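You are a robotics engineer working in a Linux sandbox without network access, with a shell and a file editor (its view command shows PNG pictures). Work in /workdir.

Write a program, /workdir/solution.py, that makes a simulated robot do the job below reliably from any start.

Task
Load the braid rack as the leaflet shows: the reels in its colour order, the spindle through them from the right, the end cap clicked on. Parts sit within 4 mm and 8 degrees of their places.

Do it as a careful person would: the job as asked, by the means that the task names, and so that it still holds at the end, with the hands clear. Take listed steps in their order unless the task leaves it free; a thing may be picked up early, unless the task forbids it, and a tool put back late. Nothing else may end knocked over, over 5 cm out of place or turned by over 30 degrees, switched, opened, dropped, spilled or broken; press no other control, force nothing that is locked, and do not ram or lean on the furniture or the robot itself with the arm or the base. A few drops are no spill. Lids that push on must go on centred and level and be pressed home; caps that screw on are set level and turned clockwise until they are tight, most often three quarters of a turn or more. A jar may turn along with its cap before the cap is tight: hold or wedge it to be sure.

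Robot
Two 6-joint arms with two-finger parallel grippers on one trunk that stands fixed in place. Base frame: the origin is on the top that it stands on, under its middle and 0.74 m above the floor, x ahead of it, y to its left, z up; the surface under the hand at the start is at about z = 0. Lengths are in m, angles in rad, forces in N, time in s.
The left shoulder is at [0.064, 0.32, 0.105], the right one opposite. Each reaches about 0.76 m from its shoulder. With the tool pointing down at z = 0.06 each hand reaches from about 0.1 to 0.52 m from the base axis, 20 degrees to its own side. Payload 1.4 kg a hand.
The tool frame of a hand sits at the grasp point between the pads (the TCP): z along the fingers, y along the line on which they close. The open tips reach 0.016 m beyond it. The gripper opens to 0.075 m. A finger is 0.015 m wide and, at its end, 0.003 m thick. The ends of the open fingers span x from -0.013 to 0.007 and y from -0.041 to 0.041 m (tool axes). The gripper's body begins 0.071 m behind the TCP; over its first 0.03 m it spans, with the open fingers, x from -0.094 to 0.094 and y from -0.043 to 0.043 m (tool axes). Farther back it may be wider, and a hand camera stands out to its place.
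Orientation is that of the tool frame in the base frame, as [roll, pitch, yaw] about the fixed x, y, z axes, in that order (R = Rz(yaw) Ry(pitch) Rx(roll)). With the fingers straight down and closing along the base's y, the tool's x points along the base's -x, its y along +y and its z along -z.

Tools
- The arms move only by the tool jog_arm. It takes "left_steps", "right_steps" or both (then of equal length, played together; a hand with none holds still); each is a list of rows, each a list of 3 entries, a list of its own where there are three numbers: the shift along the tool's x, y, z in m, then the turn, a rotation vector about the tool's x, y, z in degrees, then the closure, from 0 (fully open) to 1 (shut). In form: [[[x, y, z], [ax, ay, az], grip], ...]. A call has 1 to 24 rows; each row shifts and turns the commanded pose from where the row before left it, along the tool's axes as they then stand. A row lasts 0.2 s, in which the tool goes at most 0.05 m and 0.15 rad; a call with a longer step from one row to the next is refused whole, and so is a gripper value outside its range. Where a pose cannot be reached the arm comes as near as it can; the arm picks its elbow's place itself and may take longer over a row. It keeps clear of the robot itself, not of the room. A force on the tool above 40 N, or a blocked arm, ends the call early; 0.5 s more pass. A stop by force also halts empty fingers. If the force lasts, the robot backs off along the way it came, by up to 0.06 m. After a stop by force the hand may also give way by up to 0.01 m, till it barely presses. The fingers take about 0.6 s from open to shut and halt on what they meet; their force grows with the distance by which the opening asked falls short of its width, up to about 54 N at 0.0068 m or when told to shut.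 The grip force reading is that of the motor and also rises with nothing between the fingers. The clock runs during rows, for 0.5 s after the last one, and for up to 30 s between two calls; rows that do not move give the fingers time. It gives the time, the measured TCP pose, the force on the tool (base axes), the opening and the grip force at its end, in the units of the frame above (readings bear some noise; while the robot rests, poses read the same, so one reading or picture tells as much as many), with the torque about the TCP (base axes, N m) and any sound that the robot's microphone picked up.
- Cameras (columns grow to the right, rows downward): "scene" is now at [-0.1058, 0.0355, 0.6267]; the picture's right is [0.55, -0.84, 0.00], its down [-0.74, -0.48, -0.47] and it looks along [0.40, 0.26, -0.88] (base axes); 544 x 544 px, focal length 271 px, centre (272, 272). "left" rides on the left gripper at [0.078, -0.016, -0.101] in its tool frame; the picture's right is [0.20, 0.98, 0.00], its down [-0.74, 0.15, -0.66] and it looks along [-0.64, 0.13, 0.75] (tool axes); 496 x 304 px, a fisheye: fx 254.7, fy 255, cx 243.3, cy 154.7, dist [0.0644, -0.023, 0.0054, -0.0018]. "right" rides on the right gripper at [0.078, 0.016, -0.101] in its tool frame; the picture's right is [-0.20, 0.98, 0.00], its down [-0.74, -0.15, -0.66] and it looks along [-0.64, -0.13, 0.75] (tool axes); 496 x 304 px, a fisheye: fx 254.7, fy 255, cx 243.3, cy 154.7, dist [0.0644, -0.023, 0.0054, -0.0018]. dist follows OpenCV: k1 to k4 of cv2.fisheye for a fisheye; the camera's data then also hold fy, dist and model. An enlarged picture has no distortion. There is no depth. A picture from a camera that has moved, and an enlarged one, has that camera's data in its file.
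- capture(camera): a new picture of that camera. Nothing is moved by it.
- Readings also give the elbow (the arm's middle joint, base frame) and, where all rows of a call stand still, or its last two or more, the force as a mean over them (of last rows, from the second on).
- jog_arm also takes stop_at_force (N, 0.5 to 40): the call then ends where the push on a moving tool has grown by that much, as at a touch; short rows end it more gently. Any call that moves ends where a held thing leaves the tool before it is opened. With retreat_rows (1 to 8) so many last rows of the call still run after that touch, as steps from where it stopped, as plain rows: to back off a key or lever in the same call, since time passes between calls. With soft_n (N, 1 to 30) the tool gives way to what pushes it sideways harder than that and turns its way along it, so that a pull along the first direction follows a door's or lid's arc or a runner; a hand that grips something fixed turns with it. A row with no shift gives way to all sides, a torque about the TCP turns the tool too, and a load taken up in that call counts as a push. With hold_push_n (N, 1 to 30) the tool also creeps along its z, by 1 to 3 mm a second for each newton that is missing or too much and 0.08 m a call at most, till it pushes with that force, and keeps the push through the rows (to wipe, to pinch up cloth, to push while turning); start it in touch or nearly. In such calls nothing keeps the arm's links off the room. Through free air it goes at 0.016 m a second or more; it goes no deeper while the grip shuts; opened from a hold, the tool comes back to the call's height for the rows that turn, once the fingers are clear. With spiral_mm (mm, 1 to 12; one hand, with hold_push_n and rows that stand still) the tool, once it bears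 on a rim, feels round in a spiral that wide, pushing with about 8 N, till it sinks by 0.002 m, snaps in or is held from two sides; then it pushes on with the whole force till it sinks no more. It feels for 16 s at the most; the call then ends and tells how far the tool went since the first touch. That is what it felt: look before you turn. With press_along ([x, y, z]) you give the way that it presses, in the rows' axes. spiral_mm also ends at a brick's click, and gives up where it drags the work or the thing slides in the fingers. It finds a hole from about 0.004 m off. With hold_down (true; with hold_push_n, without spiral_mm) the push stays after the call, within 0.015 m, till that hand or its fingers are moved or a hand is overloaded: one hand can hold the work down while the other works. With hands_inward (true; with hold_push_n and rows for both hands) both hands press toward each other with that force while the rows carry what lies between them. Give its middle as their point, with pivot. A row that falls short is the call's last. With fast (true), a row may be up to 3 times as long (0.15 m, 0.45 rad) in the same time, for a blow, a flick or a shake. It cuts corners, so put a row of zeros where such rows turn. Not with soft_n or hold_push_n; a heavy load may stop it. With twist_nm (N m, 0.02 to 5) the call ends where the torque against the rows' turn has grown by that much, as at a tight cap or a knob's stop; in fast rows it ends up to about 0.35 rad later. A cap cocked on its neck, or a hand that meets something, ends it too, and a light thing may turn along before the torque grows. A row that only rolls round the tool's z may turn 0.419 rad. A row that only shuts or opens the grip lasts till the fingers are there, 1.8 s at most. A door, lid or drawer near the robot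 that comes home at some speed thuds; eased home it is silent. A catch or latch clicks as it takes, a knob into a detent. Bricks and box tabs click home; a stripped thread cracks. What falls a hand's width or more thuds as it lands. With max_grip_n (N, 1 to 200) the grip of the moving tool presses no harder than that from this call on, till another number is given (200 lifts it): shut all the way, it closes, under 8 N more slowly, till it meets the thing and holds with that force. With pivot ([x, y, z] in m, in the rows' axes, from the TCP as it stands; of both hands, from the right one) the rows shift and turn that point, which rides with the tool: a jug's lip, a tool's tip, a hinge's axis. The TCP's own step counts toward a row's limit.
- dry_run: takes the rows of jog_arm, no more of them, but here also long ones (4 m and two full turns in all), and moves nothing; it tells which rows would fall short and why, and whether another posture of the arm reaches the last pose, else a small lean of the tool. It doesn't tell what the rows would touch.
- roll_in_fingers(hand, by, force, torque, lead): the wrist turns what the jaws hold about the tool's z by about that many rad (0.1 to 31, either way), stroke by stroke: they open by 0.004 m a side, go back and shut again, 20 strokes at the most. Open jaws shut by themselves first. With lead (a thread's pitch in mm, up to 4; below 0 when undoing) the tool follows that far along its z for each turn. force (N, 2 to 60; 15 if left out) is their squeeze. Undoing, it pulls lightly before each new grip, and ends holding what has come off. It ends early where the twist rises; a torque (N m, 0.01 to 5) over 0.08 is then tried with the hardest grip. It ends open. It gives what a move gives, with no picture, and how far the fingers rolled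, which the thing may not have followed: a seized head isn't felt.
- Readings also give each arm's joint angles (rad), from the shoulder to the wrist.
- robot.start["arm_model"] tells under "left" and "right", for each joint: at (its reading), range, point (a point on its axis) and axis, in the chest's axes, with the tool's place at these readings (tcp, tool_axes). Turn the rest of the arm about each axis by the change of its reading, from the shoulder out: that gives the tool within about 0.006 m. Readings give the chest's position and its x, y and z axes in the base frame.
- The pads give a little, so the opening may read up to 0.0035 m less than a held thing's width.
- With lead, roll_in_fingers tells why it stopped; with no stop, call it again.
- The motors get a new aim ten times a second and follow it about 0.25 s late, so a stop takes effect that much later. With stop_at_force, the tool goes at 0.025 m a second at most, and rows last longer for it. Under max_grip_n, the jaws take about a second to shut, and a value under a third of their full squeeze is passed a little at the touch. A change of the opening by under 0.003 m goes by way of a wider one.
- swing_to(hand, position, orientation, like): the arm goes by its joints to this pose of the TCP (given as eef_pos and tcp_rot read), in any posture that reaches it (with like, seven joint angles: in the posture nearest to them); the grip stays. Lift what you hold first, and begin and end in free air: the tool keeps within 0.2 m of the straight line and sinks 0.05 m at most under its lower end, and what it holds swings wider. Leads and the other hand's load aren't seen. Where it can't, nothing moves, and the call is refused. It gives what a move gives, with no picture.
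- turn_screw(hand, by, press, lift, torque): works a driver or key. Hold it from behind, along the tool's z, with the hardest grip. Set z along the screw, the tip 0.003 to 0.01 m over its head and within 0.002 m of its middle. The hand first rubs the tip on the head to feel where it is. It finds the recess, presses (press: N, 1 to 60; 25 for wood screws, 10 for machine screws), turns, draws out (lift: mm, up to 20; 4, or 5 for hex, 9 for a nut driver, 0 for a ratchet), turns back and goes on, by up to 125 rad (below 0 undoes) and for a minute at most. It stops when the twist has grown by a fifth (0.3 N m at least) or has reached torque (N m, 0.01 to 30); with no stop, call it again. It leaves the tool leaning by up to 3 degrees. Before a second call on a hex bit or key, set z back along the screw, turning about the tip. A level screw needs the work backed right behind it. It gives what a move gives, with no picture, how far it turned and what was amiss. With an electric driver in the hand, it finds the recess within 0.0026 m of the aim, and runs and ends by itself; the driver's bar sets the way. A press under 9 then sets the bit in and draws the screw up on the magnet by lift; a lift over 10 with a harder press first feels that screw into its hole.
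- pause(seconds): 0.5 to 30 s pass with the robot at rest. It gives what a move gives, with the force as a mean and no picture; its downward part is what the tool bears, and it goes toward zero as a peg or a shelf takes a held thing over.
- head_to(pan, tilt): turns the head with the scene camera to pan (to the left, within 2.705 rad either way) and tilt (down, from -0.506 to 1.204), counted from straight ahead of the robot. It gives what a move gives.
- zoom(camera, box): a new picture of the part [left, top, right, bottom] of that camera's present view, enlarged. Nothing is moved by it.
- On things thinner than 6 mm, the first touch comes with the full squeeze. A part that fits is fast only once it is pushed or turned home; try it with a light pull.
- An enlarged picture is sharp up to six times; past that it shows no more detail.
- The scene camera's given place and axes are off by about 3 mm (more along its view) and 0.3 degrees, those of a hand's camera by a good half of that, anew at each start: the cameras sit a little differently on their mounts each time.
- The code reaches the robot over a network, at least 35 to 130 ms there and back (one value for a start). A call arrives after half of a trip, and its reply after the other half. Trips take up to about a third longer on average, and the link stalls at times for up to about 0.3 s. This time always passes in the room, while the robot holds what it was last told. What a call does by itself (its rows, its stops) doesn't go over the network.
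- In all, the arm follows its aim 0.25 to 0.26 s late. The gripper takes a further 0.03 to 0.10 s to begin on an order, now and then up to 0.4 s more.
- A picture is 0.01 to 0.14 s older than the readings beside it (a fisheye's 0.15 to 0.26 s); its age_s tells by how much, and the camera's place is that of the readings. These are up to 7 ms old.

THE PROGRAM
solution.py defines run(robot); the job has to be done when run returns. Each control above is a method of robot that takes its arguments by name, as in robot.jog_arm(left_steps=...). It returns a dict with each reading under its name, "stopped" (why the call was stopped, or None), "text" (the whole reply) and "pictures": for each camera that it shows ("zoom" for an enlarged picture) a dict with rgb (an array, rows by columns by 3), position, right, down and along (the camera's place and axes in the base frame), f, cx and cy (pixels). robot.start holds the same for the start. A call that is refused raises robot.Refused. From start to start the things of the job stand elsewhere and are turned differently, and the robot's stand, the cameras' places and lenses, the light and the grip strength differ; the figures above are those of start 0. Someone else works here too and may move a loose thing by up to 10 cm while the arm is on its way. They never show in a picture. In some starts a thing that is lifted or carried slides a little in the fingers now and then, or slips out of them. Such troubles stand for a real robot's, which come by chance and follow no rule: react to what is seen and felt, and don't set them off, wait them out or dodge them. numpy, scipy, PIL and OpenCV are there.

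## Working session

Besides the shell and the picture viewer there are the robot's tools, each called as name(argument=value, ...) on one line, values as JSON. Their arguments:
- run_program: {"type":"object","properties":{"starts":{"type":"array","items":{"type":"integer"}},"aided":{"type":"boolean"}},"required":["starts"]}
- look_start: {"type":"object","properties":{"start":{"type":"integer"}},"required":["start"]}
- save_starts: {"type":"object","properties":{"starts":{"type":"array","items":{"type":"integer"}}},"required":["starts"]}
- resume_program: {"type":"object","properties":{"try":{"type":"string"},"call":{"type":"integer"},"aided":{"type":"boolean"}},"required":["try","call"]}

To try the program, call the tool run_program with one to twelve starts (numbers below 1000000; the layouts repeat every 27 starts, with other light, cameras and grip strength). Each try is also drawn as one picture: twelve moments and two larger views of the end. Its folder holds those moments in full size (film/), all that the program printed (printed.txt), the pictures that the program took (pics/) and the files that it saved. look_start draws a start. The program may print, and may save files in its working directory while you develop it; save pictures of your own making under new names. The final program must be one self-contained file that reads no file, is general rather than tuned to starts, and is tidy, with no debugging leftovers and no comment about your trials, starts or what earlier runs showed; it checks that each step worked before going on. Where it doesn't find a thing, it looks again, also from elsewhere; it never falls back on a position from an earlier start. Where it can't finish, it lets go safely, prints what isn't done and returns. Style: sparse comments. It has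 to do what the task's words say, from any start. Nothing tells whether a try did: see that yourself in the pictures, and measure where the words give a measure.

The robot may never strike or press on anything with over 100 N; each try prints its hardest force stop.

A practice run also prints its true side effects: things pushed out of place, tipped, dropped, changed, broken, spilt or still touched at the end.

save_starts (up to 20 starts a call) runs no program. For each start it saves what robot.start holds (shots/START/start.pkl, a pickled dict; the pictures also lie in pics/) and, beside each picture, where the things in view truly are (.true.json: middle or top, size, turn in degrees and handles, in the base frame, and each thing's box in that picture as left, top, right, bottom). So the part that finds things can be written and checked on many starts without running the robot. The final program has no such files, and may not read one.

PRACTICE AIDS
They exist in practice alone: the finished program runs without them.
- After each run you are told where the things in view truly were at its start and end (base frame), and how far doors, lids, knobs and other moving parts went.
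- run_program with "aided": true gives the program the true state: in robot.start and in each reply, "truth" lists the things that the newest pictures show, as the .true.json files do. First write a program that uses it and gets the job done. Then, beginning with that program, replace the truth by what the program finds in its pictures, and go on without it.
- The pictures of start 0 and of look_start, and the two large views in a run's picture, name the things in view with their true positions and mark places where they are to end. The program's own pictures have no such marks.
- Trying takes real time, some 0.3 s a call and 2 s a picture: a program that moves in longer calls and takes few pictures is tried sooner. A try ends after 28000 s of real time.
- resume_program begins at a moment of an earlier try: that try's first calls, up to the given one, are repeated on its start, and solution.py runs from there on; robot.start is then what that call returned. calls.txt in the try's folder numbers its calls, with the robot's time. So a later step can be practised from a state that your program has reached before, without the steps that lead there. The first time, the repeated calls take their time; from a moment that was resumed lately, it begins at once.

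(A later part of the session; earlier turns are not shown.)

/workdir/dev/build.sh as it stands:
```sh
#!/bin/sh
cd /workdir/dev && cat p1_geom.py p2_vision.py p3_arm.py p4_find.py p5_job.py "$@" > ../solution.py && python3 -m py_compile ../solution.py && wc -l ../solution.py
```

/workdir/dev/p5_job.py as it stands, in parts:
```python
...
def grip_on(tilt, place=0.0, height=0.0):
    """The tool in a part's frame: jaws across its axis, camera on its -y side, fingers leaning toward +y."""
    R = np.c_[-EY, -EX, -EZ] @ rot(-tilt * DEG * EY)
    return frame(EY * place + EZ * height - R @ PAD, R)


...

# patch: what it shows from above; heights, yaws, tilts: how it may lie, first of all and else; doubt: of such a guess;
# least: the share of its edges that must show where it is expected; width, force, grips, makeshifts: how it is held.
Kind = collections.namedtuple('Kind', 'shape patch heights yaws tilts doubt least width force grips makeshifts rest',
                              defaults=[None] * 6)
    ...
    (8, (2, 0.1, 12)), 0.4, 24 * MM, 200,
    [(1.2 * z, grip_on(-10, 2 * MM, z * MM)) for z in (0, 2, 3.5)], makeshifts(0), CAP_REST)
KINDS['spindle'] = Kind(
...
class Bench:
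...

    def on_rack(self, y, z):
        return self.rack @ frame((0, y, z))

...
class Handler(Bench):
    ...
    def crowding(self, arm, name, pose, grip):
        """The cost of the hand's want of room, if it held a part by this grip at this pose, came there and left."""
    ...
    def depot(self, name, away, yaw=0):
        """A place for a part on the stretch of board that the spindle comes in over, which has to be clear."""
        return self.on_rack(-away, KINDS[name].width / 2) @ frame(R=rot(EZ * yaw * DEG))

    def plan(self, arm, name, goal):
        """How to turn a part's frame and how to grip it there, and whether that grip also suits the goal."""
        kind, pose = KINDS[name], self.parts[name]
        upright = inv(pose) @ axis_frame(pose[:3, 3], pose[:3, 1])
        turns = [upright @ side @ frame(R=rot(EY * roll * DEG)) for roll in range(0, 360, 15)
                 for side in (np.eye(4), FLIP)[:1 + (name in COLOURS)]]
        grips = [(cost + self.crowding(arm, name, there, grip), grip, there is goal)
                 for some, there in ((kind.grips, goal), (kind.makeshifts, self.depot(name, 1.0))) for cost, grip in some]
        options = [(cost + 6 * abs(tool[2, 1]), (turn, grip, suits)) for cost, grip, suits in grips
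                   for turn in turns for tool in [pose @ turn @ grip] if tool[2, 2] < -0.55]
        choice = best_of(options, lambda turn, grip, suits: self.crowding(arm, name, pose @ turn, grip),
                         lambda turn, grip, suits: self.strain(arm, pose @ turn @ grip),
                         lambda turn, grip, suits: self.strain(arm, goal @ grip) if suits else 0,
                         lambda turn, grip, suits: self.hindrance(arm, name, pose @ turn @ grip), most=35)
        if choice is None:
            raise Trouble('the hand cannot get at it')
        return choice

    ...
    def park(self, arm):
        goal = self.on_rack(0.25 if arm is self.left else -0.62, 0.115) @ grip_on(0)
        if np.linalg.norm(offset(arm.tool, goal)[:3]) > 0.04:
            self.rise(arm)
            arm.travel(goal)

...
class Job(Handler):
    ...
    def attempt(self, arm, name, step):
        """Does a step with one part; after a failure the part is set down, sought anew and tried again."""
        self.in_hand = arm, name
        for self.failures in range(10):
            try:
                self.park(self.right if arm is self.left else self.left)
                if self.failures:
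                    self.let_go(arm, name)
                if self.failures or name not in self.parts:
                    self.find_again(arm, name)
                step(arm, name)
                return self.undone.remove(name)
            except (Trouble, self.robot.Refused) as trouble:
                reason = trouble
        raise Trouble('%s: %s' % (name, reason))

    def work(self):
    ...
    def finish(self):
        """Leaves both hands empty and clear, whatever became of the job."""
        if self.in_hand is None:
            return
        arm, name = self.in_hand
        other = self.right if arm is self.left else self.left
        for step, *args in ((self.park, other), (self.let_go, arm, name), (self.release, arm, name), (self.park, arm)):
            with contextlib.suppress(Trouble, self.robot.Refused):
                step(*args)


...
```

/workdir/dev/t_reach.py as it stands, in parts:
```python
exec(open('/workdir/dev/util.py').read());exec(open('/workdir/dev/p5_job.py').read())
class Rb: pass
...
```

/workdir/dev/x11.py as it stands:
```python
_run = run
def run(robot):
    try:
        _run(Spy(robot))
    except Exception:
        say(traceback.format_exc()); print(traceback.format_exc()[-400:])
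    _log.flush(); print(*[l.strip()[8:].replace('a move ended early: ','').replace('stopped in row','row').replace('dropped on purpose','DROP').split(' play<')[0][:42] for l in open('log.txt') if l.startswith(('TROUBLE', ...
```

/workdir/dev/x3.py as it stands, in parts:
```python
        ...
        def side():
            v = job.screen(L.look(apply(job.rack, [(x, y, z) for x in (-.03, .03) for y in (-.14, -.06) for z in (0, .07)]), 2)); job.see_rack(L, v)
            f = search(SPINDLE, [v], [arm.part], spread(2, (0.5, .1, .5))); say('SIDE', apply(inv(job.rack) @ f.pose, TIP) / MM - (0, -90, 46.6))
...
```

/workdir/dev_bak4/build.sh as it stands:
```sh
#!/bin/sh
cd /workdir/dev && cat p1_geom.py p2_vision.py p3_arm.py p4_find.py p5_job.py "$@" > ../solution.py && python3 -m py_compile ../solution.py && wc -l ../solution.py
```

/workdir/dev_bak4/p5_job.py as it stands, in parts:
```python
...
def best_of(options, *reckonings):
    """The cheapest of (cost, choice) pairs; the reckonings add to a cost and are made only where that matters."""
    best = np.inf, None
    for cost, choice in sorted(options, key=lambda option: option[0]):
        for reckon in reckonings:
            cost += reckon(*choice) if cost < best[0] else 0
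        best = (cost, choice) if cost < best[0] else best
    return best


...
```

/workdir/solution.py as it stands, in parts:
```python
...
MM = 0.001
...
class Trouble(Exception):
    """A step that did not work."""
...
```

```bash
cd /workdir; ls runs | tail -8; dev/sg.sh 036_start106 0 100000 s; echo; dev/sg.sh 036_start110 0 100000 s
```

```text
033_start109
034_start105
034_start106
034_start109
035_start0
036_start106
036_start107
036_start110
44:##### checkpoint red call 39
46:PICK red [291.7 474.3 40.8] ax[0.1 0.1] tool z [-0.1 45.5 -89] y [-100 -0.2 -0]
67:DROPPED at [261 296.9 113.5]
68:TROUBLE dropped on purpose move<bring<load_reel
77:PICK red [258.3 306.6 79.3] ax[0.3 -12.5] tool z [-0.1 25.1 -96.8] y [-100 -0.6 -0]
149:##### checkpoint yellow call 105
151:PICK yellow [289 640.1 43.5] ax[0.6 0.7] tool z [-0.4 41.8 -90.9] y [-100 -1 -0]
163:DROPPED at [292.7 633.6 125.4]
164:TROUBLE dropped on purpose move<rise<go_over
171:PICK yellow [292.1 646.5 44.7] ax[0.3 1] tool z [-0.3 42.3 -90.6] y [-100 -0.6 0]
236:##### checkpoint green call 157
238:PICK green [290.8 418.7 42.2] ax[-0.1 0.2] tool z [0.1 36.1 -93.2] y [-100 0.2 0]
257:DROPPED at [259.5 239.5 112.5]
258:TROUBLE dropped on purpose settle<settle<bring
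267:##### checkpoint blue call 180
269:PICK blue [288.4 583.6 42.9] ax[0.6 0.2] tool z [-0.2 21.1 -97.7] y [-100 -1.1 0]
284:DROPPED at [344.1 376.9 129.4]
285:TROUBLE dropped on purpose travel<go_over<fetch
294:PICK blue [342.4 377.8 33.1] ax[-24.8 89.3] tool z [52.2 -53.2 -66.6] y [70.7 70.7 -1.1]
307:TROUBLE it lies badly fetch<load_reel
315:TROUBLE stopped in row 9 (left hand): the held thing left the tool; the commanded pose is now the measured one follow
326:PICK blue [334.1 324.5 31.9] ax[142.7 89.5] tool z [67.3 0.6 -73.9] y [-0 100 0.8]
338:TROUBLE it lies badly fetch<load_reel
366:PICK blue [259.7 -33.2 46.3] ax[-30 -1.1] tool z [-11.4 -19.7 -97.4] y [86.6 -50 0]
382:TROUBLE stopped in row 20 (left hand): the held thing left the tool; the commanded pose is now the measured one follow
392:PICK blue [252.4 61.8 43.2] ax[26.6 -1.2] tool z [10.2 -20.4 -97.4] y [89.4 44.8 0]
459:##### checkpoint pink call 342
461:PICK pink [292.9 531 39] ax[-0.1 0.5] tool z [0 11.3 -99.4] y [-100 0.2 0]
479:DROPPED at [260.3 184.8 116.3]
480:TROUBLE dropped on purpose move<bring<load_reel
488:##### checkpoint spindle call 363
491:PICK spindle [158.1 24.6 33.2] ax[-0 -0.1] tool z [0 46.8 -88.4] y [-100 0 0]
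506:DROPPED at [190 -75.2 118.1]
507:TROUBLE dropped on purpose travel<go_over<fetch
514:PICK spindle [155.9 22.9 34.1] ax[-0.1 -0.6] tool z [0.1 45.9 -88.8] y [-100 0.2 0]
734:TROUBLE it has shifted in the fingers check_hold<check_hold<slide
776:PICK spindle [263.2 -28.5 20.6] ax[47.4 -0] tool z [-34.5 31.8 -88.3] y [-67.7 -73.6 -0]
930:##### checkpoint cap call 632
933:PICK cap [153.6 449.7 30.4] ax[0.8 0.4] tool z [0.2 -16.7 -98.6] y [-100 -1.3 -0]
946:DROPPED at [178.3 440.5 127.1]
947:TROUBLE dropped on purpose travel<go_over<fetch
954:PICK cap [154.7 450.2 31.2] ax[-0.1 0.5] tool z [-0 -16.5 -98.6] y [-100 0.1 0]
967:TROUBLE the grip missed it pick<pick<fetch
974:PICK cap [155.8 447.7 32.3] ax[0.1 -0.1] tool z [-25.5 -17.5 -95.1] y [-96.6 -0.1 25.9]

46:##### checkpoint red call 40
48:PICK red [288.2 473.9 45.2] ax[-0.1 0.2] tool z [0 40.9 -91.2] y [-100 0.1 -0]
63:DROPPED at [287.2 353.5 125.5]
64:TROUBLE dropped on purpose travel<go_over<fetch
73:PICK red [420.5 407.3 31.1] ax[-2.6 0.1] tool z [2 45.4 -89.1] y [-99.9 4.5 -0]
83:TROUBLE stopped in row 2 (left hand): the force on the tool changed by as much as was asked; the commanded pose now lies on the row's line, as far alo
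90:PICK red [420.6 406.6 30.2] ax[-2.1 0.1] tool z [24.7 44.7 -85.9] y [-96.5 3.7 -25.9]
157:##### checkpoint yellow call 115
159:PICK yellow [287 638.8 47.5] ax[0.4 1] tool z [-0.3 42.2 -90.6] y [-100 -0.8 -0]
178:DROPPED at [259.5 272.6 112.5]
179:TROUBLE dropped on purpose settle<settle<bring
188:##### checkpoint green call 137
190:PICK green [287.7 418.8 45.4] ax[-0.1 0.1] tool z [0.1 31.1 -95.1] y [-100 0.2 -0]
204:DROPPED at [281.9 279.1 130.2]
205:TROUBLE dropped on purpose travel<go_over<fetch
214:PICK green [420.1 365.3 19.8] ax[-19.6 89.1] tool z [64.2 -18.4 -74.4] y [25.9 96.6 -1.6]
226:TROUBLE it lies badly fetch<load_reel
254:PICK green [253.5 -29.5 47.2] ax[-29.9 -0.8] tool z [-16.1 -27.9 -94.7] y [86.7 -49.9 0]
313:##### checkpoint blue call 234
315:PICK blue [287.4 582 46.8] ax[-0 0.2] tool z [0 15.9 -98.7] y [-100 0.1 -0]
333:DROPPED at [255.8 212.2 115]
334:TROUBLE dropped on purpose move<bring<load_reel
343:##### checkpoint pink call 259
345:PICK pink [288 528.2 45.8] ax[-0.2 0.2] tool z [-0 -5 -99.9] y [-100 0.3 0]
363:DROPPED at [258.2 189.4 121.7]
364:TROUBLE dropped on purpose move<bring<load_reel
372:##### checkpoint spindle call 280
375:PICK spindle [154.2 25.7 36.6] ax[-0.1 0.1] tool z [0.1 47 -88.2] y [-100 0.3 -0]
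398:DROPPED at [259 -69.5 61.1]
399:TROUBLE dropped on purpose settle<settle<bring
409:PICK spindle [257.9 32.8 20] ax[0.9 -0.6] tool z [-0.8 46.1 -88.8] y [-100 -1.7 0]
542:##### checkpoint cap call 387
545:PICK cap [151 451.7 33.4] ax[0.5 0.7] tool z [0.1 -16.1 -98.7] y [-100 -0.8 0]
558:DROPPED at [152 455.1 125]
559:TROUBLE dropped on purpose move<rise<go_over
566:PICK cap [149.7 459.3 34.2] ax[0 2.2] tool z [0 -13.5 -99.1] y [-100 -0 0]
```

```bash
cd /workdir; dev/sg.sh 036_start106 930 1000; echo; dev/sg.sh 036_start106 366 392
```

```text
930:##### checkpoint cap call 632
931:633 r travel<park tcp[262.8 -370 134.5] lag[-3.5 -2.2 1.7] F[1.8 -0.4 1.1] gap 44.9
932:PLAN base 2.4 of 681 in 0.1s grip [0 2 2] z [0 -17.4 -98.5] y [-100 0 0] [1.5, 0.0, 0.0]
933:PICK cap [153.6 449.7 30.4] ax[0.8 0.4] tool z [0.2 -16.7 -98.6] y [-100 -1.3 -0]
934:636 l travel<go_over<pick tcp[153.1 454.1 121.2] lag[0.8 -2.6 -3.9] F[0.1 1.2 1.1] gap 46.2
935:fit304 cap call637 share 0.72 sup 79 d[1.8 -1.5 -0.9 0.5 -0 -1] at [155.5 448.2 29.6] ax[-0.2 0.9]
936:fit305 cap call637 share 0.66 sup 74 d[0.2 -0.4 1.5 -0.3 -0 -0.1] at [155.7 447.8 31] ax[-0.3 0.6]
937:638 l move<pick tcp[154.1 446.8 71.5] lag[1 1.4 -3.9] F[0.3 0 0.5] gap 46.2
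938:639 l settle<settle<pick tcp[154.7 448.9 67.3] lag[1.8 0.6 -2.9] F[0.5 0.2 1.2] gap 46.2
940:fit306 cap call640 share 0.71 sup 78 d[0.1 0.6 0.6 -0.2 -0 0.4] at [155.8 448.4 31.6] ax[0 0.3]
941:641 l move<pick tcp[153.9 448.1 45.6] lag[2 1.2 -2.7] F[-0.1 1 1] gap 46.2
942:642 l settle<settle<pick tcp[154.7 449.6 42.6] lag[2.3 0.8 -1.8] F[-0.9 -0.4 0.3] gap 46.2
944:643 l set_grip<pick tcp[155.7 449.8 42.6] lag[1.4 0.6 -1.8] F[0 1.8 0.1] gap 22.9
945:644 l move<rise<go_over tcp[155.9 451.1 125.1] lag[-0.3 -0.5 -1.4] F[-0.8 0.4 -1.4] gap 22.9
946:DROPPED at [178.3 440.5 127.1]
947:TROUBLE dropped on purpose travel<go_over<fetch
948:648 l let_go tcp[178.3 440.5 127.1] lag[0.1 -0 0.1] F[-0.1 0.6 -0.5] gap 0.1
949:649 l set_grip<release<let_go tcp[178.1 440.7 127.1] lag[0.1 -0 0.1] F[0.7 -0.7 -0.7] gap 22.0
950:truth 650 (end cap, (0.154, 0.451, 0.033), 0, 90)
951:fit307 cap call650 share 0.78 sup 80 d[-1.2 2 -1.2 0.3 -0 -0.2] at [154.6 450.5 30.4] ax[-0.1 0.7]
952:fit308 cap call650 share 0.73 sup 74 d[0.1 -0.2 0.8 -0.2 0 0.1] at [154.7 450.2 31.2] ax[-0.1 0.5]
953:PLAN base 0.0 of 681 in 0.1s grip [0 2 0] z [0 -17.4 -98.5] y [-100 0 0] [2.7, 0.0, 0.0]
954:PICK cap [154.7 450.2 31.2] ax[-0.1 0.5] tool z [-0 -16.5 -98.6] y [-100 0.1 0]
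955:652 l travel<go_over<pick tcp[155.7 448.3 119.6] lag[0.3 1.7 -1.5] F[1 0.9 1.1] gap 45.7
956:fit309 cap call653 share 0.78 sup 86 d[1.5 -1.7 -0.6 -0 -0 0.2] at [156.2 448.5 30.7] ax[0.1 0.5]
957:fit310 cap call653 share 0.71 sup 79 d[0.1 -0.3 1.2 -0.3 -0 -0.1] at [156.3 448.2 31.9] ax[0 0.1]
958:654 l move<pick tcp[156.1 448.9 67.9] lag[-0.1 0.6 -1.8] F[0.4 -1.1 0.7] gap 45.7
959:655 l settle<settle<pick tcp[156.4 448.2 66] lag[-0.2 1.4 -1.2] F[-0.2 0.3 0.7] gap 45.7
961:fit311 cap call656 share 0.69 sup 76 d[0.4 0.3 -0.1 -0.1 -0 -0.1] at [156.7 448.5 31.7] ax[-0 0]
962:657 l move<pick tcp[156.7 447.7 43.3] lag[-0.2 1.9 -2.3] F[-0.3 -0.3 0] gap 45.7
963:658 l settle<settle<pick tcp[157.3 449 40.6] lag[-0.8 2 -1.4] F[-1.2 -0.6 -0.8] gap 45.7
965:659 l set_grip<pick tcp[156.9 449 40.6] lag[0.2 1.7 -1.4] F[0.6 -2.8 -0.5] gap 31.4
966:660 l set_grip<pick tcp[157 449.7 40] lag[-0.3 1.2 -0.8] F[0.3 0.4 1.2] gap 45.5
967:TROUBLE the grip missed it pick<pick<fetch
968:661 l let_go tcp[157 449.6 40] lag[-0.3 1.3 -0.8] F[-0.3 0.3 0.2] gap 45.5
969:662 l move<rise<release tcp[157.6 451.5 116.2] lag[-0.5 -1.1 1.3] F[0.2 0.2 -0.5] gap 45.5
970:truth 663 (steel spindle, (0.261, 0.243, 0.057), 0, 90)
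971:fit312 cap call663 share 0.78 sup 86 d[-1.1 -0.5 -0.5 0.3 0 0.1] at [155.7 448 31.2] ax[0.1 0.3]
972:fit313 cap call663 share 0.71 sup 78 d[0.1 -0.3 1.1 -0.3 -0 -0] at [155.8 447.7 32.3] ax[0.1 -0.1]
973:PLAN base 4.0 of 681 in 0.2s grip [0 2 2] z [0 -17.4 -98.5] y [-100 0 0] [2.2, 0.0, 0.0]
974:PICK cap [155.8 447.7 32.3] ax[0.1 -0.1] tool z [-25.5 -17.5 -95.1] y [-96.6 -0.1 25.9]
975:666 l travel<go_over<pick tcp[167 448.4 126.7] lag[-1.9 0.3 -0.1] F[-0.9 0.9 -1.3] gap 45.5
976:fit314 cap call667 share 0.76 sup 85 d[-1.3 2.8 -1.1 0.6 -0 0.1] at [154.5 450.5 31.3] ax[0.1 0.6]
977:fit315 cap call667 share 0.71 sup 79 d[0.1 -0.2 0.7 -0 0 -0] at [154.6 450.3 32] ax[0.1 0.6]
978:668 l move<pick tcp[163.3 448.5 69.3] lag[0.3 2.1 -1.9] F[0.5 0 0.2] gap 45.5
979:669 l settle<settle<pick tcp[164.4 450.8 67.7] lag[-0.1 1.7 -2] F[0.1 0.8 -0.1] gap 45.5
981:fit316 cap call670 share 0.71 sup 79 d[0.9 -1 0.6 -0.2 0 -0.5] at [155.6 449.3 32.6] ax[-0.4 0.4]
982:671 l move<pick tcp[159.4 449.5 46.3] lag[-0.5 0.8 -2.9] F[0.4 0 1.1] gap 45.5
983:672 l settle<settle<pick tcp[159.1 451 43.3] lag[-1 -0.1 -2] F[0.1 0.1 1.3] gap 45.5
985:673 l set_grip<pick tcp[158.2 450.5 44.9] lag[0 1.2 -4.1] F[1.9 0.8 5.3] gap 22.8
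986:674 l move<rise<go_over tcp[158.3 451.8 124.4] lag[-0.8 -0.9 0.8] F[0.2 -0.1 -1.1] gap 22.8
987:675 l travel<go_over<fetch tcp[255.6 385.4 123] lag[4.4 -2.4 2.4] F[-0.9 -0.2 -0.8] gap 22.8
988:truth 676 (end cap, (0.255, 0.386, 0.112), 0, 91)
989:fit317 cap call676 share 0.68 sup 60 d[-0.8 -0 -1.3 -0.4 0 -0.1] at [255.3 384.1 109] ax[-1.3 -0.3]
990:fit318 rack call676 share 0.69 sup 50 d[0.7 -1.8 0.8 -0.4 -0.2 -0.2] at [262.6 247.8 11.7] ax[-0.3 -0.5]
991:HOLD cap 0.3deg [0.2 0.2 2.6] cost 0.0 0.0
992:677 r set_grip<back_up_spindle<fit_cap tcp[261.7 -370 134.5] lag[-2.5 -2.6 1.7] F[-1.1 -0.6 0.6] gap 0.0
993:678 r move<rise<go_over tcp[265.2 -368.7 147.1] lag[-3.5 -1.3 2] F[-0.1 -0.8 -0.6] gap 0.0
994:679 r travel<go_over<back_up_spindle tcp[262.8 96.1 148] lag[-0.4 2.2 1.5] F[-1.3 -1.8 -1.4] gap 0.0
995:fit319 rack call680 share 0.68 sup 208 d[5.7 -1.1 -0.2 -0 -0.1 -0.6] at [267.5 248.6 10.6] ax[-0.7 -0.2]
... 64

366:PICK blue [259.7 -33.2 46.3] ax[-30 -1.1] tool z [-11.4 -19.7 -97.4] y [86.6 -50 0]
367:277 l travel<go_over<pick tcp[260.8 -25.5 118.1] lag[2.8 -0.8 -0.1] F[0.8 1.2 0.6] gap 74.5
368:fit123 reel call278 share 0.83 sup 117 d[1.5 3.1 -1.3 -0.3 0 0.2] at [262.6 -31.2 44.9] ax[-29.8 -1.5]
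369:fit124 reel call278 share 0.83 sup 118 d[0 -0 -0 0 0 0] at [262.5 -31.3 44.9] ax[-29.8 -1.4]
370:279 l move<pick tcp[264.4 -22 76.9] lag[1.1 -2.3 -2] F[-0.3 0.3 0.2] gap 74.5
371:280 l settle<settle<pick tcp[266 -24.1 74.6] lag[1.5 -1.8 -1.2] F[-1.5 2 0.5] gap 74.5
373:fit125 reel call281 share 0.75 sup 105 d[0 1.7 -0.2 0 0 0.4] at [263.4 -29.9 44.6] ax[-29.3 -1.4]
374:282 l move<pick tcp[265.4 -22.2 52.5] lag[1 -1.5 -2.8] F[-0.6 0.1 0.6] gap 74.5
375:283 l settle<settle<pick tcp[266.4 -22.5 48.4] lag[1.4 -2.1 -0.9] F[-1.4 0.9 0.1] gap 74.5
376:284 l settle<settle<pick tcp[268.4 -23.4 49.1] lag[-0.2 -1.9 -0.5] F[0.8 -1.1 0] gap 74.5
377:285 l settle<settle<pick tcp[268.2 -23.4 48.8] lag[-0.4 -1.5 0.2] F[0.2 -0.2 -0.3] gap 74.5
379:286 l set_grip<pick tcp[267.8 -22.7 48.2] lag[0.3 -2.1 0.8] F[-0.5 -0.5 -0.1] gap 52.7
380:287 l move<rise<go_over tcp[269.4 -24.4 131.3] lag[-1.2 1 0] F[-0.9 2.3 -1.9] gap 52.7
381:!! 288 stopped in row 20 (left hand): the held thing left the tool; the commanded pose is now the measured one ['stopped in row 20 (left hand): the he
382:TROUBLE stopped in row 20 (left hand): the held thing left the tool; the commanded pose is now the measured one follow
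383:289 l travel<go_over<fetch tcp[256.5 87.2 130.6] lag[-0.4 -0.4 0] F[-0.6 -1.3 -0.8] gap 0.0 STOPPED
384:290 l let_go tcp[256.6 87.3 130.6] lag[-0.5 -0.5 -0] F[-0.6 -0.4 -0.7] gap 0.0
385:291 l set_grip<release<let_go tcp[256.6 87.4 130.6] lag[-0.3 -0.4 -0] F[1 -0.6 0.2] gap 22.2
386:truth 292 (reel, (0.252, 0.063, 0.039), 0, 90)
387:fit126 reel call292 share 0.00 sup 1 d[0.5 -0.1 -0.4 0.1 -0 0.1] at [263 -29.5 44.3] ax[150.7 1.6]
388:fit127 reel call292 share 0.00 sup 0 d[0.1 0.1 0 -0 -0 -0] at [262.9 -29.6 44.3] ax[150.7 1.6]
389:fit128 reel call294 share 0.85 sup 120 d[-3.8 0.4 3.3 -0.7 -1.2 116.6] at [252.4 61.8 43.1] ax[26.6 -1.2]
390:fit129 reel call294 share 0.86 sup 121 d[-0 0 0.1 0 -0 -0] at [252.4 61.8 43.2] ax[26.6 -1.2]
391:PLAN base 2.7 of 4582 in 5.1s grip [0 -3 -3] z [0 20.8 -97.8] y [-100 0 0] [0.0, 0.0, 0.0]
392:PICK blue [252.4 61.8 43.2] ax[26.6 -1.2] tool z [10.2 -20.4 -97.4] y [89.4 44.8 0]
```

```bash
cd /workdir; cp -r dev dev_bak5; python3 - <<'P'
import re
f='dev/p5_job.py'; s=open(f).read()
def rep(a,b):
    global s
    assert s.count(a)==1,a
    s=s.replace(a,b)
rep("[(1.2 * z, grip_on(-10, 2 * MM, z * MM)) for z in (0, 2, 3.5)]","[(0.3 * z, grip_on(-10, 2 * MM, z * MM)) for z in (0, 2, 3.5)]")
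rep('''        self.in_hand = arm, name
        for self.failures in range(10):
            try:
                self.park(self.right if arm is self.left else self.left)
''','''        self.in_hand, self.failures, misses = (arm, name), 0, 0
        while True:
            try:
                self.park(self.other(arm))
''')
rep('''                reason = trouble
        raise Trouble('%s: %s' % (name, reason))
''','''                self.failures += 1
                misses += name not in self.parts
                if self.failures == 10 or misses == 3:
                    raise Trouble('%s: %s' % (name, trouble)) from trouble
''')
rep('''        other = self.right if arm is self.left else self.left
        for step, *args in ((self.park, other), (self.let_go, arm, name), (self.release, arm, name), (self.park, arm)):
''','''        for step, *args in ((self.park, self.other(arm)), (self.let_go, arm, name), (self.release, arm, name),
                            (self.park, arm)):
''')
rep('''    def on_rack(self, y, z):
''','''    def other(self, arm):
        return self.right if arm is self.left else self.left

    def on_rack(self, y, z):
''')
rep('''# patch: what it shows from above; heights, yaws, tilts: how it may lie, first of all and else; doubt: of such a guess;
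# least: the share of its edges that must show where it is expected; width, force, grips, makeshifts: how it is held.
''','''# patch: what it shows from above; heights, yaws, tilts: how it may lie, the usual first; doubt: of such a guess;
# least: the share of its edges that must show where it is expected; width, force, grips, makeshifts: how it is held;
# rest: what it is laid out on.
''')
open(f,'w').write(s)
P
awk 'length>120{print FILENAME":"FNR": "$0}' dev/p[1-5]*.py; python3 -c "import pyflakes" ; python3 -c "import pycodestyle"; dev/build.sh; python3 - <<'P'
import ast,re,collections
s=open('/workdir/solution.py').read(); t=ast.parse(s)
names=set()
for n in ast.walk(t):
    if isinstance(n,(ast.FunctionDef,ast.ClassDef)): names.add(n.name)
    if isinstance(n,ast.Name) and isinstance(n.ctx,ast.Store): names.add(n.id)
    if isinstance(n,ast.Attribute) and isinstance(n.ctx,ast.Store): names.add(n.attr)
    if isinstance(n,ast.arg): names.add(n.arg)
print([n for n in names if len(re.findall(r'\b'+n+r'\b',s))<2])
P
```

```text
dev/p5_job.py:18:     return [(10 + 0.02 * abs(tilt) + 0.1 * abs(y) + 0.1 * z, side @ grip_on(tilt, (side[1, 1] * place + y) * MM, z * MM))
dev/p5_job.py:49:     """The cheapest choice of (cost, choice) pairs; the reckonings add to a cost and are made only where that matters."""
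dev/p5_job.py:322:                  for some, there in ((kind.grips, goal), (kind.makeshifts, self.depot(name, 1.0))) for cost, grip in some]
1432 ../solution.py
[]Traceback (most recent call last):
  File "<string>", line 1, in <module>
    import pyflakes
ModuleNotFoundError: No module named 'pyflakes'
Traceback (most recent call last):
  File "<string>", line 1, in <module>
    import pycodestyle
ModuleNotFoundError: No module named 'pycodestyle'
```

```bash
cd /workdir; python3 - <<'P'
f='dev/p5_job.py'; s=open(f).read()
def rep(a,b):
    global s
    assert s.count(a)==1,a
    s=s.replace(a,b)
rep('''    return [(10 + 0.02 * abs(tilt) + 0.1 * abs(y) + 0.1 * z, side @ grip_on(tilt, (side[1, 1] * place + y) * MM, z * MM))
''','''    return [(10 + 0.02 * abs(tilt) + 0.1 * (abs(y) + z), side @ grip_on(tilt, (side[1, 1] * place + y) * MM, z * MM))
''')
rep('''"""The cheapest choice of (cost, choice) pairs; the reckonings add to a cost and are made only where that matters."""''','''"""The cheapest of (cost, choice) pairs; the reckonings add to a cost and are made only where that matters."""''')
rep('''        grips = [(cost + self.crowding(arm, name, there, grip), grip, there is goal)
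                 for some, there in ((kind.grips, goal), (kind.makeshifts, self.depot(name, 1.0))) for cost, grip in some]
''','''        grips = [(cost + self.crowding(arm, name, there, grip), grip, there is goal)
                 for some, there in ((kind.grips, goal), (kind.makeshifts, self.depot(name, 1.0)))
                 for cost, grip in some]
''')
open(f,'w').write(s)
P
awk 'length>120{print FILENAME":"FNR": "$0}' dev/p[1-5]*.py; dev/build.sh p9_debug.py x11.py
```

```text
1550 ../solution.py
```

run_program(starts=[5,8,12,13,17,18,101,102,103,108,200,201])

```text
start 5: the program ran to its end; ended at 634 s after 372 calls; force stops 0; side effects: none; picture: runs/037_start5/film.png
truly, at the start (base frame, m): braid reel middle [0.289, 0.475, 0.041], turned 145.0 degrees; braid reel middle [0.289, 0.64, 0.041], turned 145.0 degrees; braid reel middle [0.289, 0.42, 0.041], turned 145.0 degrees; braid reel middle [0.289, 0.585, 0.041], turned 145.0 degrees; braid reel middle [0.289, 0.53, 0.041], turned 145.0 degrees; steel spindle middle [0.154, 0.025, 0.037], turned -83.0 degrees; end cap middle [0.154, 0.45, 0.033], turned 90.0 degrees; fabric bolt middle [0.414, -0.31, 0.02], turned -89.0 degrees; braid board middle [0.239, 0.25, 0.02], turned -90.0 degrees; braid rack middle [0.259, 0.25, 0.046], turned -90.0 degrees; fabric bolt middle [0.414, 0.81, 0.02], turned -91.0 degrees
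truly, at the end (base frame, m): braid reel middle [0.259, 0.313, 0.057], turned 0.0 degrees; braid reel middle [0.259, 0.282, 0.057], turned -180.0 degrees; braid reel middle [0.259, 0.251, 0.057], turned -180.0 degrees; braid reel middle [0.259, 0.221, 0.057], turned 0.0 degrees; braid reel middle [0.259, 0.188, 0.057], turned 0.0 degrees; steel spindle middle [0.259, 0.245, 0.057], turned 0.0 degrees; end cap middle [0.259, 0.354, 0.057], turned 1.0 degrees; fabric bolt middle [0.414, -0.31, 0.02], turned -89.0 degrees; braid rack middle [0.259, 0.251, 0.046], turned -90.0 degrees; braid board middle [0.239, 0.25, 0.02], turned -90.0 degrees; braid leaflet middle [0.533, 0.252, 0.133], turned -81.0 degrees; fabric bolt middle [0.414, 0.81, 0.02], turned -91.0 degrees
row 11 (left hand): the held thing left th

start 8: the program ran to its end; ended at 644 s after 387 calls; force stops 0; side effects: none; picture: runs/037_start8/film.png
truly, at the start (base frame, m): braid reel middle [0.289, 0.475, 0.041], turned 145.0 degrees; braid reel middle [0.289, 0.64, 0.041], turned 145.0 degrees; braid reel middle [0.289, 0.42, 0.041], turned 145.0 degrees; braid reel middle [0.289, 0.585, 0.041], turned 145.0 degrees; braid reel middle [0.289, 0.53, 0.041], turned 145.0 degrees; steel spindle middle [0.154, 0.025, 0.037], turned -83.0 degrees; end cap middle [0.154, 0.45, 0.033], turned 90.0 degrees; fabric bolt middle [0.414, -0.31, 0.02], turned -89.0 degrees; fabric bolt middle [0.414, 0.81, 0.02], turned -91.0 degrees; braid board middle [0.239, 0.25, 0.02], turned -90.0 degrees; braid rack middle [0.259, 0.25, 0.046], turned -90.0 degrees
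truly, at the end (base frame, m): braid reel middle [0.259, 0.314, 0.057], turned -180.0 degrees; braid reel middle [0.259, 0.282, 0.057], turned 0.0 degrees; braid reel middle [0.259, 0.252, 0.057], turned -180.0 degrees; braid reel middle [0.259, 0.221, 0.057], turned 0.0 degrees; braid reel middle [0.259, 0.189, 0.057], turned -180.0 degrees; steel spindle middle [0.26, 0.246, 0.057], turned -180.0 degrees; end cap middle [0.259, 0.354, 0.057], turned 1.0 degrees; fabric bolt middle [0.414, -0.31, 0.02], turned -89.0 degrees; braid rack middle [0.259, 0.251, 0.046], turned -90.0 degrees; braid board middle [0.239, 0.25, 0.02], turned -90.0 degrees; braid leaflet middle [0.52, 0.266, 0.133], turned -80.0 degrees; fabric bolt middle [0.414, 0.81, 0.02], turned -91.0 degrees

start 12: the program ran to its end; ended at 586 s after 363 calls; force stops 0; side effects: none; picture: runs/037_start12/film.png
truly, at the start (base frame, m): braid reel middle [0.289, 0.475, 0.041], turned 145.0 degrees; braid reel middle [0.289, 0.64, 0.041], turned 145.0 degrees; braid reel middle [0.289, 0.42, 0.041], turned 145.0 degrees; braid reel middle [0.289, 0.585, 0.041], turned 145.0 degrees; braid reel middle [0.289, 0.53, 0.041], turned 145.0 degrees; steel spindle middle [0.154, 0.025, 0.037], turned -83.0 degrees; end cap middle [0.154, 0.45, 0.033], turned 90.0 degrees; fabric bolt middle [0.414, -0.31, 0.02], turned -89.0 degrees; fabric bolt middle [0.414, 0.81, 0.02], turned -91.0 degrees; braid board middle [0.239, 0.25, 0.02], turned -90.0 degrees; braid rack middle [0.259, 0.25, 0.046], turned -90.0 degrees
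truly, at the end (base frame, m): braid reel middle [0.259, 0.314, 0.057], turned -180.0 degrees; braid reel middle [0.259, 0.283, 0.057], turned -180.0 degrees; braid reel middle [0.259, 0.252, 0.057], turned -180.0 degrees; braid reel middle [0.259, 0.221, 0.057], turned -180.0 degrees; braid reel middle [0.259, 0.189, 0.057], turned 0.0 degrees; steel spindle middle [0.259, 0.246, 0.057], turned 180.0 degrees; end cap middle [0.259, 0.355, 0.057], turned 1.0 degrees; fabric bolt middle [0.414, -0.31, 0.02], turned -89.0 degrees; braid rack middle [0.259, 0.251, 0.046], turned -90.0 degrees; braid board middle [0.239, 0.25, 0.02], turned -90.0 degrees; fabric bolt middle [0.414, 0.81, 0.02], turned -91.0 degrees; braid leaflet middle [0.538, 0.16, 0.133], turned -89.0 degrees

start 13: the program ran to its end; ended at 682 s after 414 calls; force stops 0; side effects: none; picture: runs/037_start13/film.png
truly, at the start (base frame, m): braid reel middle [0.289, 0.475, 0.041], turned 145.0 degrees; braid reel middle [0.289, 0.64, 0.041], turned 145.0 degrees; braid reel middle [0.289, 0.42, 0.041], turned 145.0 degrees; braid reel middle [0.289, 0.585, 0.041], turned 145.0 degrees; braid reel middle [0.289, 0.53, 0.041], turned 145.0 degrees; steel spindle middle [0.154, 0.025, 0.037], turned -83.0 degrees; end cap middle [0.154, 0.45, 0.033], turned 90.0 degrees; fabric bolt middle [0.414, -0.31, 0.02], turned -89.0 degrees; fabric bolt middle [0.414, 0.81, 0.02], turned -91.0 degrees; braid board middle [0.239, 0.25, 0.02], turned -90.0 degrees; braid rack middle [0.259, 0.25, 0.046], turned -90.0 degrees
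truly, at the end (base frame, m): braid reel middle [0.259, 0.314, 0.057], turned -180.0 degrees; braid reel middle [0.259, 0.283, 0.057], turned 0.0 degrees; braid reel middle [0.259, 0.252, 0.057], turned 180.0 degrees; braid reel middle [0.259, 0.221, 0.057], turned 0.0 degrees; braid reel middle [0.259, 0.19, 0.057], turned 180.0 degrees; steel spindle middle [0.259, 0.246, 0.057], turned 179.0 degrees; end cap middle [0.26, 0.355, 0.057], turned 0.0 degrees; fabric bolt middle [0.414, -0.31, 0.02], turned -89.0 degrees; braid rack middle [0.259, 0.251, 0.046], turned -90.0 degrees; braid board middle [0.239, 0.25, 0.02], turned -90.0 degrees; braid leaflet middle [0.53, 0.332, 0.133], turned -79.0 degrees; fabric bolt middle [0.414, 0.81, 0.02], turned -91.0 degrees
it has shifted in the fingers check_hold<c

start 17: the program ran to its end; ended at 691 s after 422 calls; force stops 0; side effects: none; picture: runs/037_start17/film.png
truly, at the start (base frame, m): braid reel middle [0.289, 0.475, 0.041], turned 145.0 degrees; braid reel middle [0.289, 0.64, 0.041], turned 145.0 degrees; braid reel middle [0.289, 0.42, 0.041], turned 145.0 degrees; braid reel middle [0.289, 0.585, 0.041], turned 145.0 degrees; braid reel middle [0.289, 0.53, 0.041], turned 145.0 degrees; steel spindle middle [0.154, 0.025, 0.037], turned -83.0 degrees; end cap middle [0.154, 0.45, 0.033], turned 90.0 degrees; fabric bolt middle [0.414, -0.31, 0.02], turned -89.0 degrees; fabric bolt middle [0.414, 0.81, 0.02], turned -91.0 degrees; braid board middle [0.239, 0.25, 0.02], turned -90.0 degrees; braid rack middle [0.259, 0.25, 0.046], turned -90.0 degrees
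truly, at the end (base frame, m): braid reel middle [0.259, 0.314, 0.057], turned -180.0 degrees; braid reel middle [0.259, 0.282, 0.057], turned -180.0 degrees; braid reel middle [0.259, 0.251, 0.057], turned 0.0 degrees; braid reel middle [0.259, 0.22, 0.057], turned 0.0 degrees; braid reel middle [0.259, 0.19, 0.057], turned -180.0 degrees; steel spindle middle [0.26, 0.246, 0.057], turned 0.0 degrees; end cap middle [0.26, 0.354, 0.057], turned 176.0 degrees; fabric bolt middle [0.414, -0.31, 0.02], turned -89.0 degrees; braid rack middle [0.259, 0.251, 0.046], turned -90.0 degrees; braid board middle [0.239, 0.25, 0.02], turned -90.0 degrees; fabric bolt middle [0.414, 0.81, 0.02], turned -91.0 degrees
it has shifted in the fingers check_hold<c

start 18: the program ran to its end; ended at 648 s after 399 calls; force stops 0; side effects: none; picture: runs/037_start18/film.png
truly, at the start (base frame, m): braid reel middle [0.289, 0.475, 0.041], turned 145.0 degrees; braid reel middle [0.289, 0.64, 0.041], turned 145.0 degrees; braid reel middle [0.289, 0.42, 0.041], turned 145.0 degrees; braid reel middle [0.289, 0.585, 0.041], turned 145.0 degrees; braid reel middle [0.289, 0.53, 0.041], turned 145.0 degrees; steel spindle middle [0.154, 0.025, 0.037], turned -83.0 degrees; end cap middle [0.154, 0.45, 0.033], turned 90.0 degrees; fabric bolt middle [0.414, -0.31, 0.02], turned -89.0 degrees; fabric bolt middle [0.414, 0.81, 0.02], turned -91.0 degrees; braid board middle [0.239, 0.25, 0.02], turned -90.0 degrees; braid rack middle [0.259, 0.25, 0.046], turned -90.0 degrees
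truly, at the end (base frame, m): braid reel middle [0.259, 0.314, 0.057], turned 0.0 degrees; braid reel middle [0.259, 0.283, 0.057], turned -180.0 degrees; braid reel middle [0.259, 0.252, 0.057], turned -180.0 degrees; braid reel middle [0.26, 0.22, 0.057], turned 0.0 degrees; braid reel middle [0.26, 0.19, 0.057], turned -180.0 degrees; steel spindle middle [0.26, 0.246, 0.057], turned -180.0 degrees; end cap middle [0.26, 0.354, 0.057], turned 131.0 degrees; fabric bolt middle [0.414, -0.31, 0.02], turned -89.0 degrees; braid rack middle [0.259, 0.251, 0.046], turned -90.0 degrees; braid board middle [0.239, 0.25, 0.02], turned -90.0 degrees; braid leaflet middle [0.508, 0.34, 0.133], turned -84.0 degrees; fabric bolt middle [0.414, 0.81, 0.02], turned -91.0 degrees
it has shifted in the fingers check_hold<c

start 101: the program ran to its end; ended at 610 s after 376 calls; force stops 0; side effects: none; picture: runs/037_start101/film.png
truly, at the start (base frame, m): braid reel middle [0.289, 0.475, 0.041], turned 145.0 degrees; braid reel middle [0.289, 0.64, 0.041], turned 145.0 degrees; braid reel middle [0.289, 0.42, 0.041], turned 145.0 degrees; braid reel middle [0.289, 0.585, 0.041], turned 145.0 degrees; braid reel middle [0.289, 0.53, 0.041], turned 145.0 degrees; steel spindle middle [0.154, 0.025, 0.037], turned -83.0 degrees; end cap middle [0.154, 0.45, 0.033], turned 90.0 degrees; fabric bolt middle [0.414, -0.31, 0.02], turned -89.0 degrees; fabric bolt middle [0.414, 0.81, 0.02], turned -91.0 degrees; braid board middle [0.239, 0.25, 0.02], turned -90.0 degrees; braid rack middle [0.259, 0.25, 0.046], turned -90.0 degrees
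truly, at the end (base frame, m): braid reel middle [0.26, 0.314, 0.057], turned -180.0 degrees; braid reel middle [0.26, 0.282, 0.057], turned 0.0 degrees; braid reel middle [0.26, 0.252, 0.057], turned -180.0 degrees; braid reel middle [0.26, 0.221, 0.057], turned 0.0 degrees; braid reel middle [0.26, 0.189, 0.057], turned -1.0 degrees; steel spindle middle [0.26, 0.246, 0.057], turned -180.0 degrees; end cap middle [0.26, 0.354, 0.057], turned 3.0 degrees; fabric bolt middle [0.414, -0.31, 0.02], turned -89.0 degrees; braid rack middle [0.26, 0.251, 0.046], turned -90.0 degrees; braid board middle [0.239, 0.25, 0.02], turned -90.0 degrees; fabric bolt middle [0.414, 0.81, 0.02], turned -91.0 degrees; braid leaflet middle [0.555, 0.265, 0.133], turned -92.0 degrees
row 6 (left hand): the held thing left the

start 102: the program ran to its end; ended at 596 s after 366 calls; force stops 0; side effects: none; picture: runs/037_start102/film.png
truly, at the start (base frame, m): braid reel middle [0.289, 0.475, 0.041], turned 145.0 degrees; braid reel middle [0.289, 0.64, 0.041], turned 145.0 degrees; braid reel middle [0.289, 0.42, 0.041], turned 145.0 degrees; braid reel middle [0.289, 0.585, 0.041], turned 145.0 degrees; braid reel middle [0.289, 0.53, 0.041], turned 145.0 degrees; steel spindle middle [0.154, 0.025, 0.037], turned -83.0 degrees; end cap middle [0.154, 0.45, 0.033], turned 90.0 degrees; fabric bolt middle [0.414, -0.31, 0.02], turned -89.0 degrees; fabric bolt middle [0.414, 0.81, 0.02], turned -91.0 degrees; braid board middle [0.239, 0.25, 0.02], turned -90.0 degrees; braid rack middle [0.259, 0.25, 0.046], turned -90.0 degrees
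truly, at the end (base frame, m): braid reel middle [0.259, 0.313, 0.057], turned 0.0 degrees; braid reel middle [0.26, 0.281, 0.057], turned -180.0 degrees; braid reel middle [0.26, 0.252, 0.057], turned -180.0 degrees; braid reel middle [0.26, 0.22, 0.057], turned 0.0 degrees; braid reel middle [0.26, 0.189, 0.057], turned 0.0 degrees; steel spindle middle [0.26, 0.245, 0.057], turned 180.0 degrees; end cap middle [0.26, 0.354, 0.057], turned 1.0 degrees; fabric bolt middle [0.414, -0.31, 0.02], turned -89.0 degrees; braid rack middle [0.26, 0.251, 0.046], turned -90.0 degrees; braid board middle [0.239, 0.25, 0.02], turned -90.0 degrees; fabric bolt middle [0.414, 0.81, 0.02], turned -91.0 degrees; braid leaflet middle [0.554, 0.244, 0.133], turned -87.0 degrees

start 103: the program ran to its end; ended at 649 s after 412 calls; force stops 0; side effects: none; picture: runs/037_start103/film.png
truly, at the start (base frame, m): braid reel middle [0.289, 0.475, 0.041], turned 145.0 degrees; braid reel middle [0.289, 0.64, 0.041], turned 145.0 degrees; braid reel middle [0.289, 0.42, 0.041], turned 145.0 degrees; braid reel middle [0.289, 0.585, 0.041], turned 145.0 degrees; braid reel middle [0.289, 0.53, 0.041], turned 145.0 degrees; steel spindle middle [0.154, 0.025, 0.037], turned -83.0 degrees; end cap middle [0.154, 0.45, 0.033], turned 90.0 degrees; fabric bolt middle [0.414, -0.31, 0.02], turned -89.0 degrees; fabric bolt middle [0.414, 0.81, 0.02], turned -91.0 degrees; braid board middle [0.239, 0.25, 0.02], turned -90.0 degrees; braid rack middle [0.259, 0.25, 0.046], turned -90.0 degrees
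truly, at the end (base frame, m): braid reel middle [0.259, 0.314, 0.057], turned -180.0 degrees; braid reel middle [0.259, 0.283, 0.057], turned -180.0 degrees; braid reel middle [0.259, 0.251, 0.057], turned -180.0 degrees; braid reel middle [0.259, 0.22, 0.057], turned 0.0 degrees; braid reel middle [0.259, 0.19, 0.057], turned -180.0 degrees; steel spindle middle [0.26, 0.246, 0.057], turned 180.0 degrees; end cap middle [0.26, 0.354, 0.057], turned 16.0 degrees; fabric bolt middle [0.414, -0.31, 0.02], turned -89.0 degrees; braid rack middle [0.259, 0.251, 0.046], turned -90.0 degrees; braid board middle [0.239, 0.25, 0.02], turned -90.0 degrees; braid leaflet middle [0.529, 0.249, 0.133], turned -78.0 degrees; fabric bolt middle [0.414, 0.81, 0.02], turned -91.0 degrees
it has shifted in the fingers check_hold<c

start 108: the program ran to its end; ended at 581 s after 351 calls; force stops 0; side effects: none; picture: runs/037_start108/film.png
truly, at the start (base frame, m): braid reel middle [0.289, 0.475, 0.041], turned 145.0 degrees; braid reel middle [0.289, 0.64, 0.041], turned 145.0 degrees; braid reel middle [0.289, 0.42, 0.041], turned 145.0 degrees; braid reel middle [0.289, 0.585, 0.041], turned 145.0 degrees; braid reel middle [0.289, 0.53, 0.041], turned 145.0 degrees; steel spindle middle [0.154, 0.025, 0.037], turned -83.0 degrees; end cap middle [0.154, 0.45, 0.033], turned 90.0 degrees; fabric bolt middle [0.414, -0.31, 0.02], turned -89.0 degrees; fabric bolt middle [0.414, 0.81, 0.02], turned -91.0 degrees; braid board middle [0.239, 0.25, 0.02], turned -90.0 degrees; braid rack middle [0.259, 0.25, 0.046], turned -90.0 degrees
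truly, at the end (base frame, m): braid reel middle [0.259, 0.313, 0.057], turned 0.0 degrees; braid reel middle [0.259, 0.282, 0.057], turned 0.0 degrees; braid reel middle [0.259, 0.251, 0.057], turned -180.0 degrees; braid reel middle [0.259, 0.22, 0.057], turned 0.0 degrees; braid reel middle [0.259, 0.188, 0.057], turned -180.0 degrees; steel spindle middle [0.26, 0.245, 0.057], turned -180.0 degrees; end cap middle [0.259, 0.354, 0.057], turned 179.0 degrees; fabric bolt middle [0.414, -0.31, 0.02], turned -89.0 degrees; braid rack middle [0.259, 0.25, 0.046], turned -90.0 degrees; braid board middle [0.239, 0.25, 0.02], turned -90.0 degrees; braid leaflet middle [0.516, 0.337, 0.133], turned -75.0 degrees; fabric bolt middle [0.414, 0.81, 0.02], turned -91.0 degrees

start 200: the program ran to its end; ended at 699 s after 443 calls; force stops 0; side effects: none; picture: runs/037_start200/film.png
truly, at the start (base frame, m): braid reel middle [0.289, 0.475, 0.041], turned 145.0 degrees; braid reel middle [0.289, 0.64, 0.041], turned 145.0 degrees; braid reel middle [0.289, 0.42, 0.041], turned 145.0 degrees; braid reel middle [0.289, 0.585, 0.041], turned 145.0 degrees; braid reel middle [0.289, 0.53, 0.041], turned 145.0 degrees; steel spindle middle [0.154, 0.025, 0.037], turned -83.0 degrees; end cap middle [0.154, 0.45, 0.033], turned 90.0 degrees; fabric bolt middle [0.414, -0.31, 0.02], turned -89.0 degrees; fabric bolt middle [0.414, 0.81, 0.02], turned -91.0 degrees; braid board middle [0.239, 0.25, 0.02], turned -90.0 degrees; braid rack middle [0.259, 0.25, 0.046], turned -90.0 degrees
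truly, at the end (base frame, m): braid reel middle [0.259, 0.314, 0.057], turned 180.0 degrees; braid reel middle [0.259, 0.283, 0.057], turned 0.0 degrees; braid reel middle [0.259, 0.252, 0.057], turned 0.0 degrees; braid reel middle [0.259, 0.221, 0.057], turned -2.0 degrees; braid reel middle [0.259, 0.188, 0.057], turned 0.0 degrees; steel spindle middle [0.259, 0.246, 0.057], turned 180.0 degrees; end cap middle [0.259, 0.354, 0.057], turned 0.0 degrees; fabric bolt middle [0.414, -0.31, 0.02], turned -89.0 degrees; braid leaflet middle [0.486, 0.366, 0.133], turned -86.0 degrees; braid rack middle [0.259, 0.251, 0.046], turned -90.0 degrees; braid board middle [0.239, 0.25, 0.02], turned -90.0 degrees; fabric bolt middle [0.414, 0.81, 0.02], turned -91.0 degrees

start 201: the program ran to its end; ended at 638 s after 410 calls; force stops 0; side effects: none; picture: runs/037_start201/film.png
truly, at the start (base frame, m): braid reel middle [0.289, 0.475, 0.041], turned 145.0 degrees; braid reel middle [0.289, 0.64, 0.041], turned 145.0 degrees; braid reel middle [0.289, 0.42, 0.041], turned 145.0 degrees; braid reel middle [0.289, 0.585, 0.041], turned 145.0 degrees; braid reel middle [0.289, 0.53, 0.041], turned 145.0 degrees; steel spindle middle [0.154, 0.025, 0.037], turned -83.0 degrees; end cap middle [0.154, 0.45, 0.033], turned 90.0 degrees; fabric bolt middle [0.414, -0.31, 0.02], turned -89.0 degrees; fabric bolt middle [0.414, 0.81, 0.02], turned -91.0 degrees; braid board middle [0.239, 0.25, 0.02], turned -90.0 degrees; braid rack middle [0.259, 0.25, 0.046], turned -90.0 degrees
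truly, at the end (base frame, m): braid reel middle [0.259, 0.314, 0.057], turned -180.0 degrees; braid reel middle [0.259, 0.283, 0.057], turned 180.0 degrees; braid reel middle [0.259, 0.252, 0.057], turned 180.0 degrees; braid reel middle [0.259, 0.22, 0.057], turned 180.0 degrees; braid reel middle [0.259, 0.19, 0.057], turned 0.0 degrees; steel spindle middle [0.259, 0.246, 0.057], turned 180.0 degrees; end cap middle [0.259, 0.355, 0.057], turned 0.0 degrees; fabric bolt middle [0.414, -0.31, 0.02], turned -89.0 degrees; braid rack middle [0.259, 0.251, 0.046], turned -90.0 degrees; braid board middle [0.239, 0.25, 0.02], turned -90.0 degrees; fabric bolt middle [0.414, 0.81, 0.02], turned -91.0 degrees; braid leaflet middle [0.538, 0.16, 0.133], turned -89.0 degrees
it is not where it was pick<pick<fetch<loa
```

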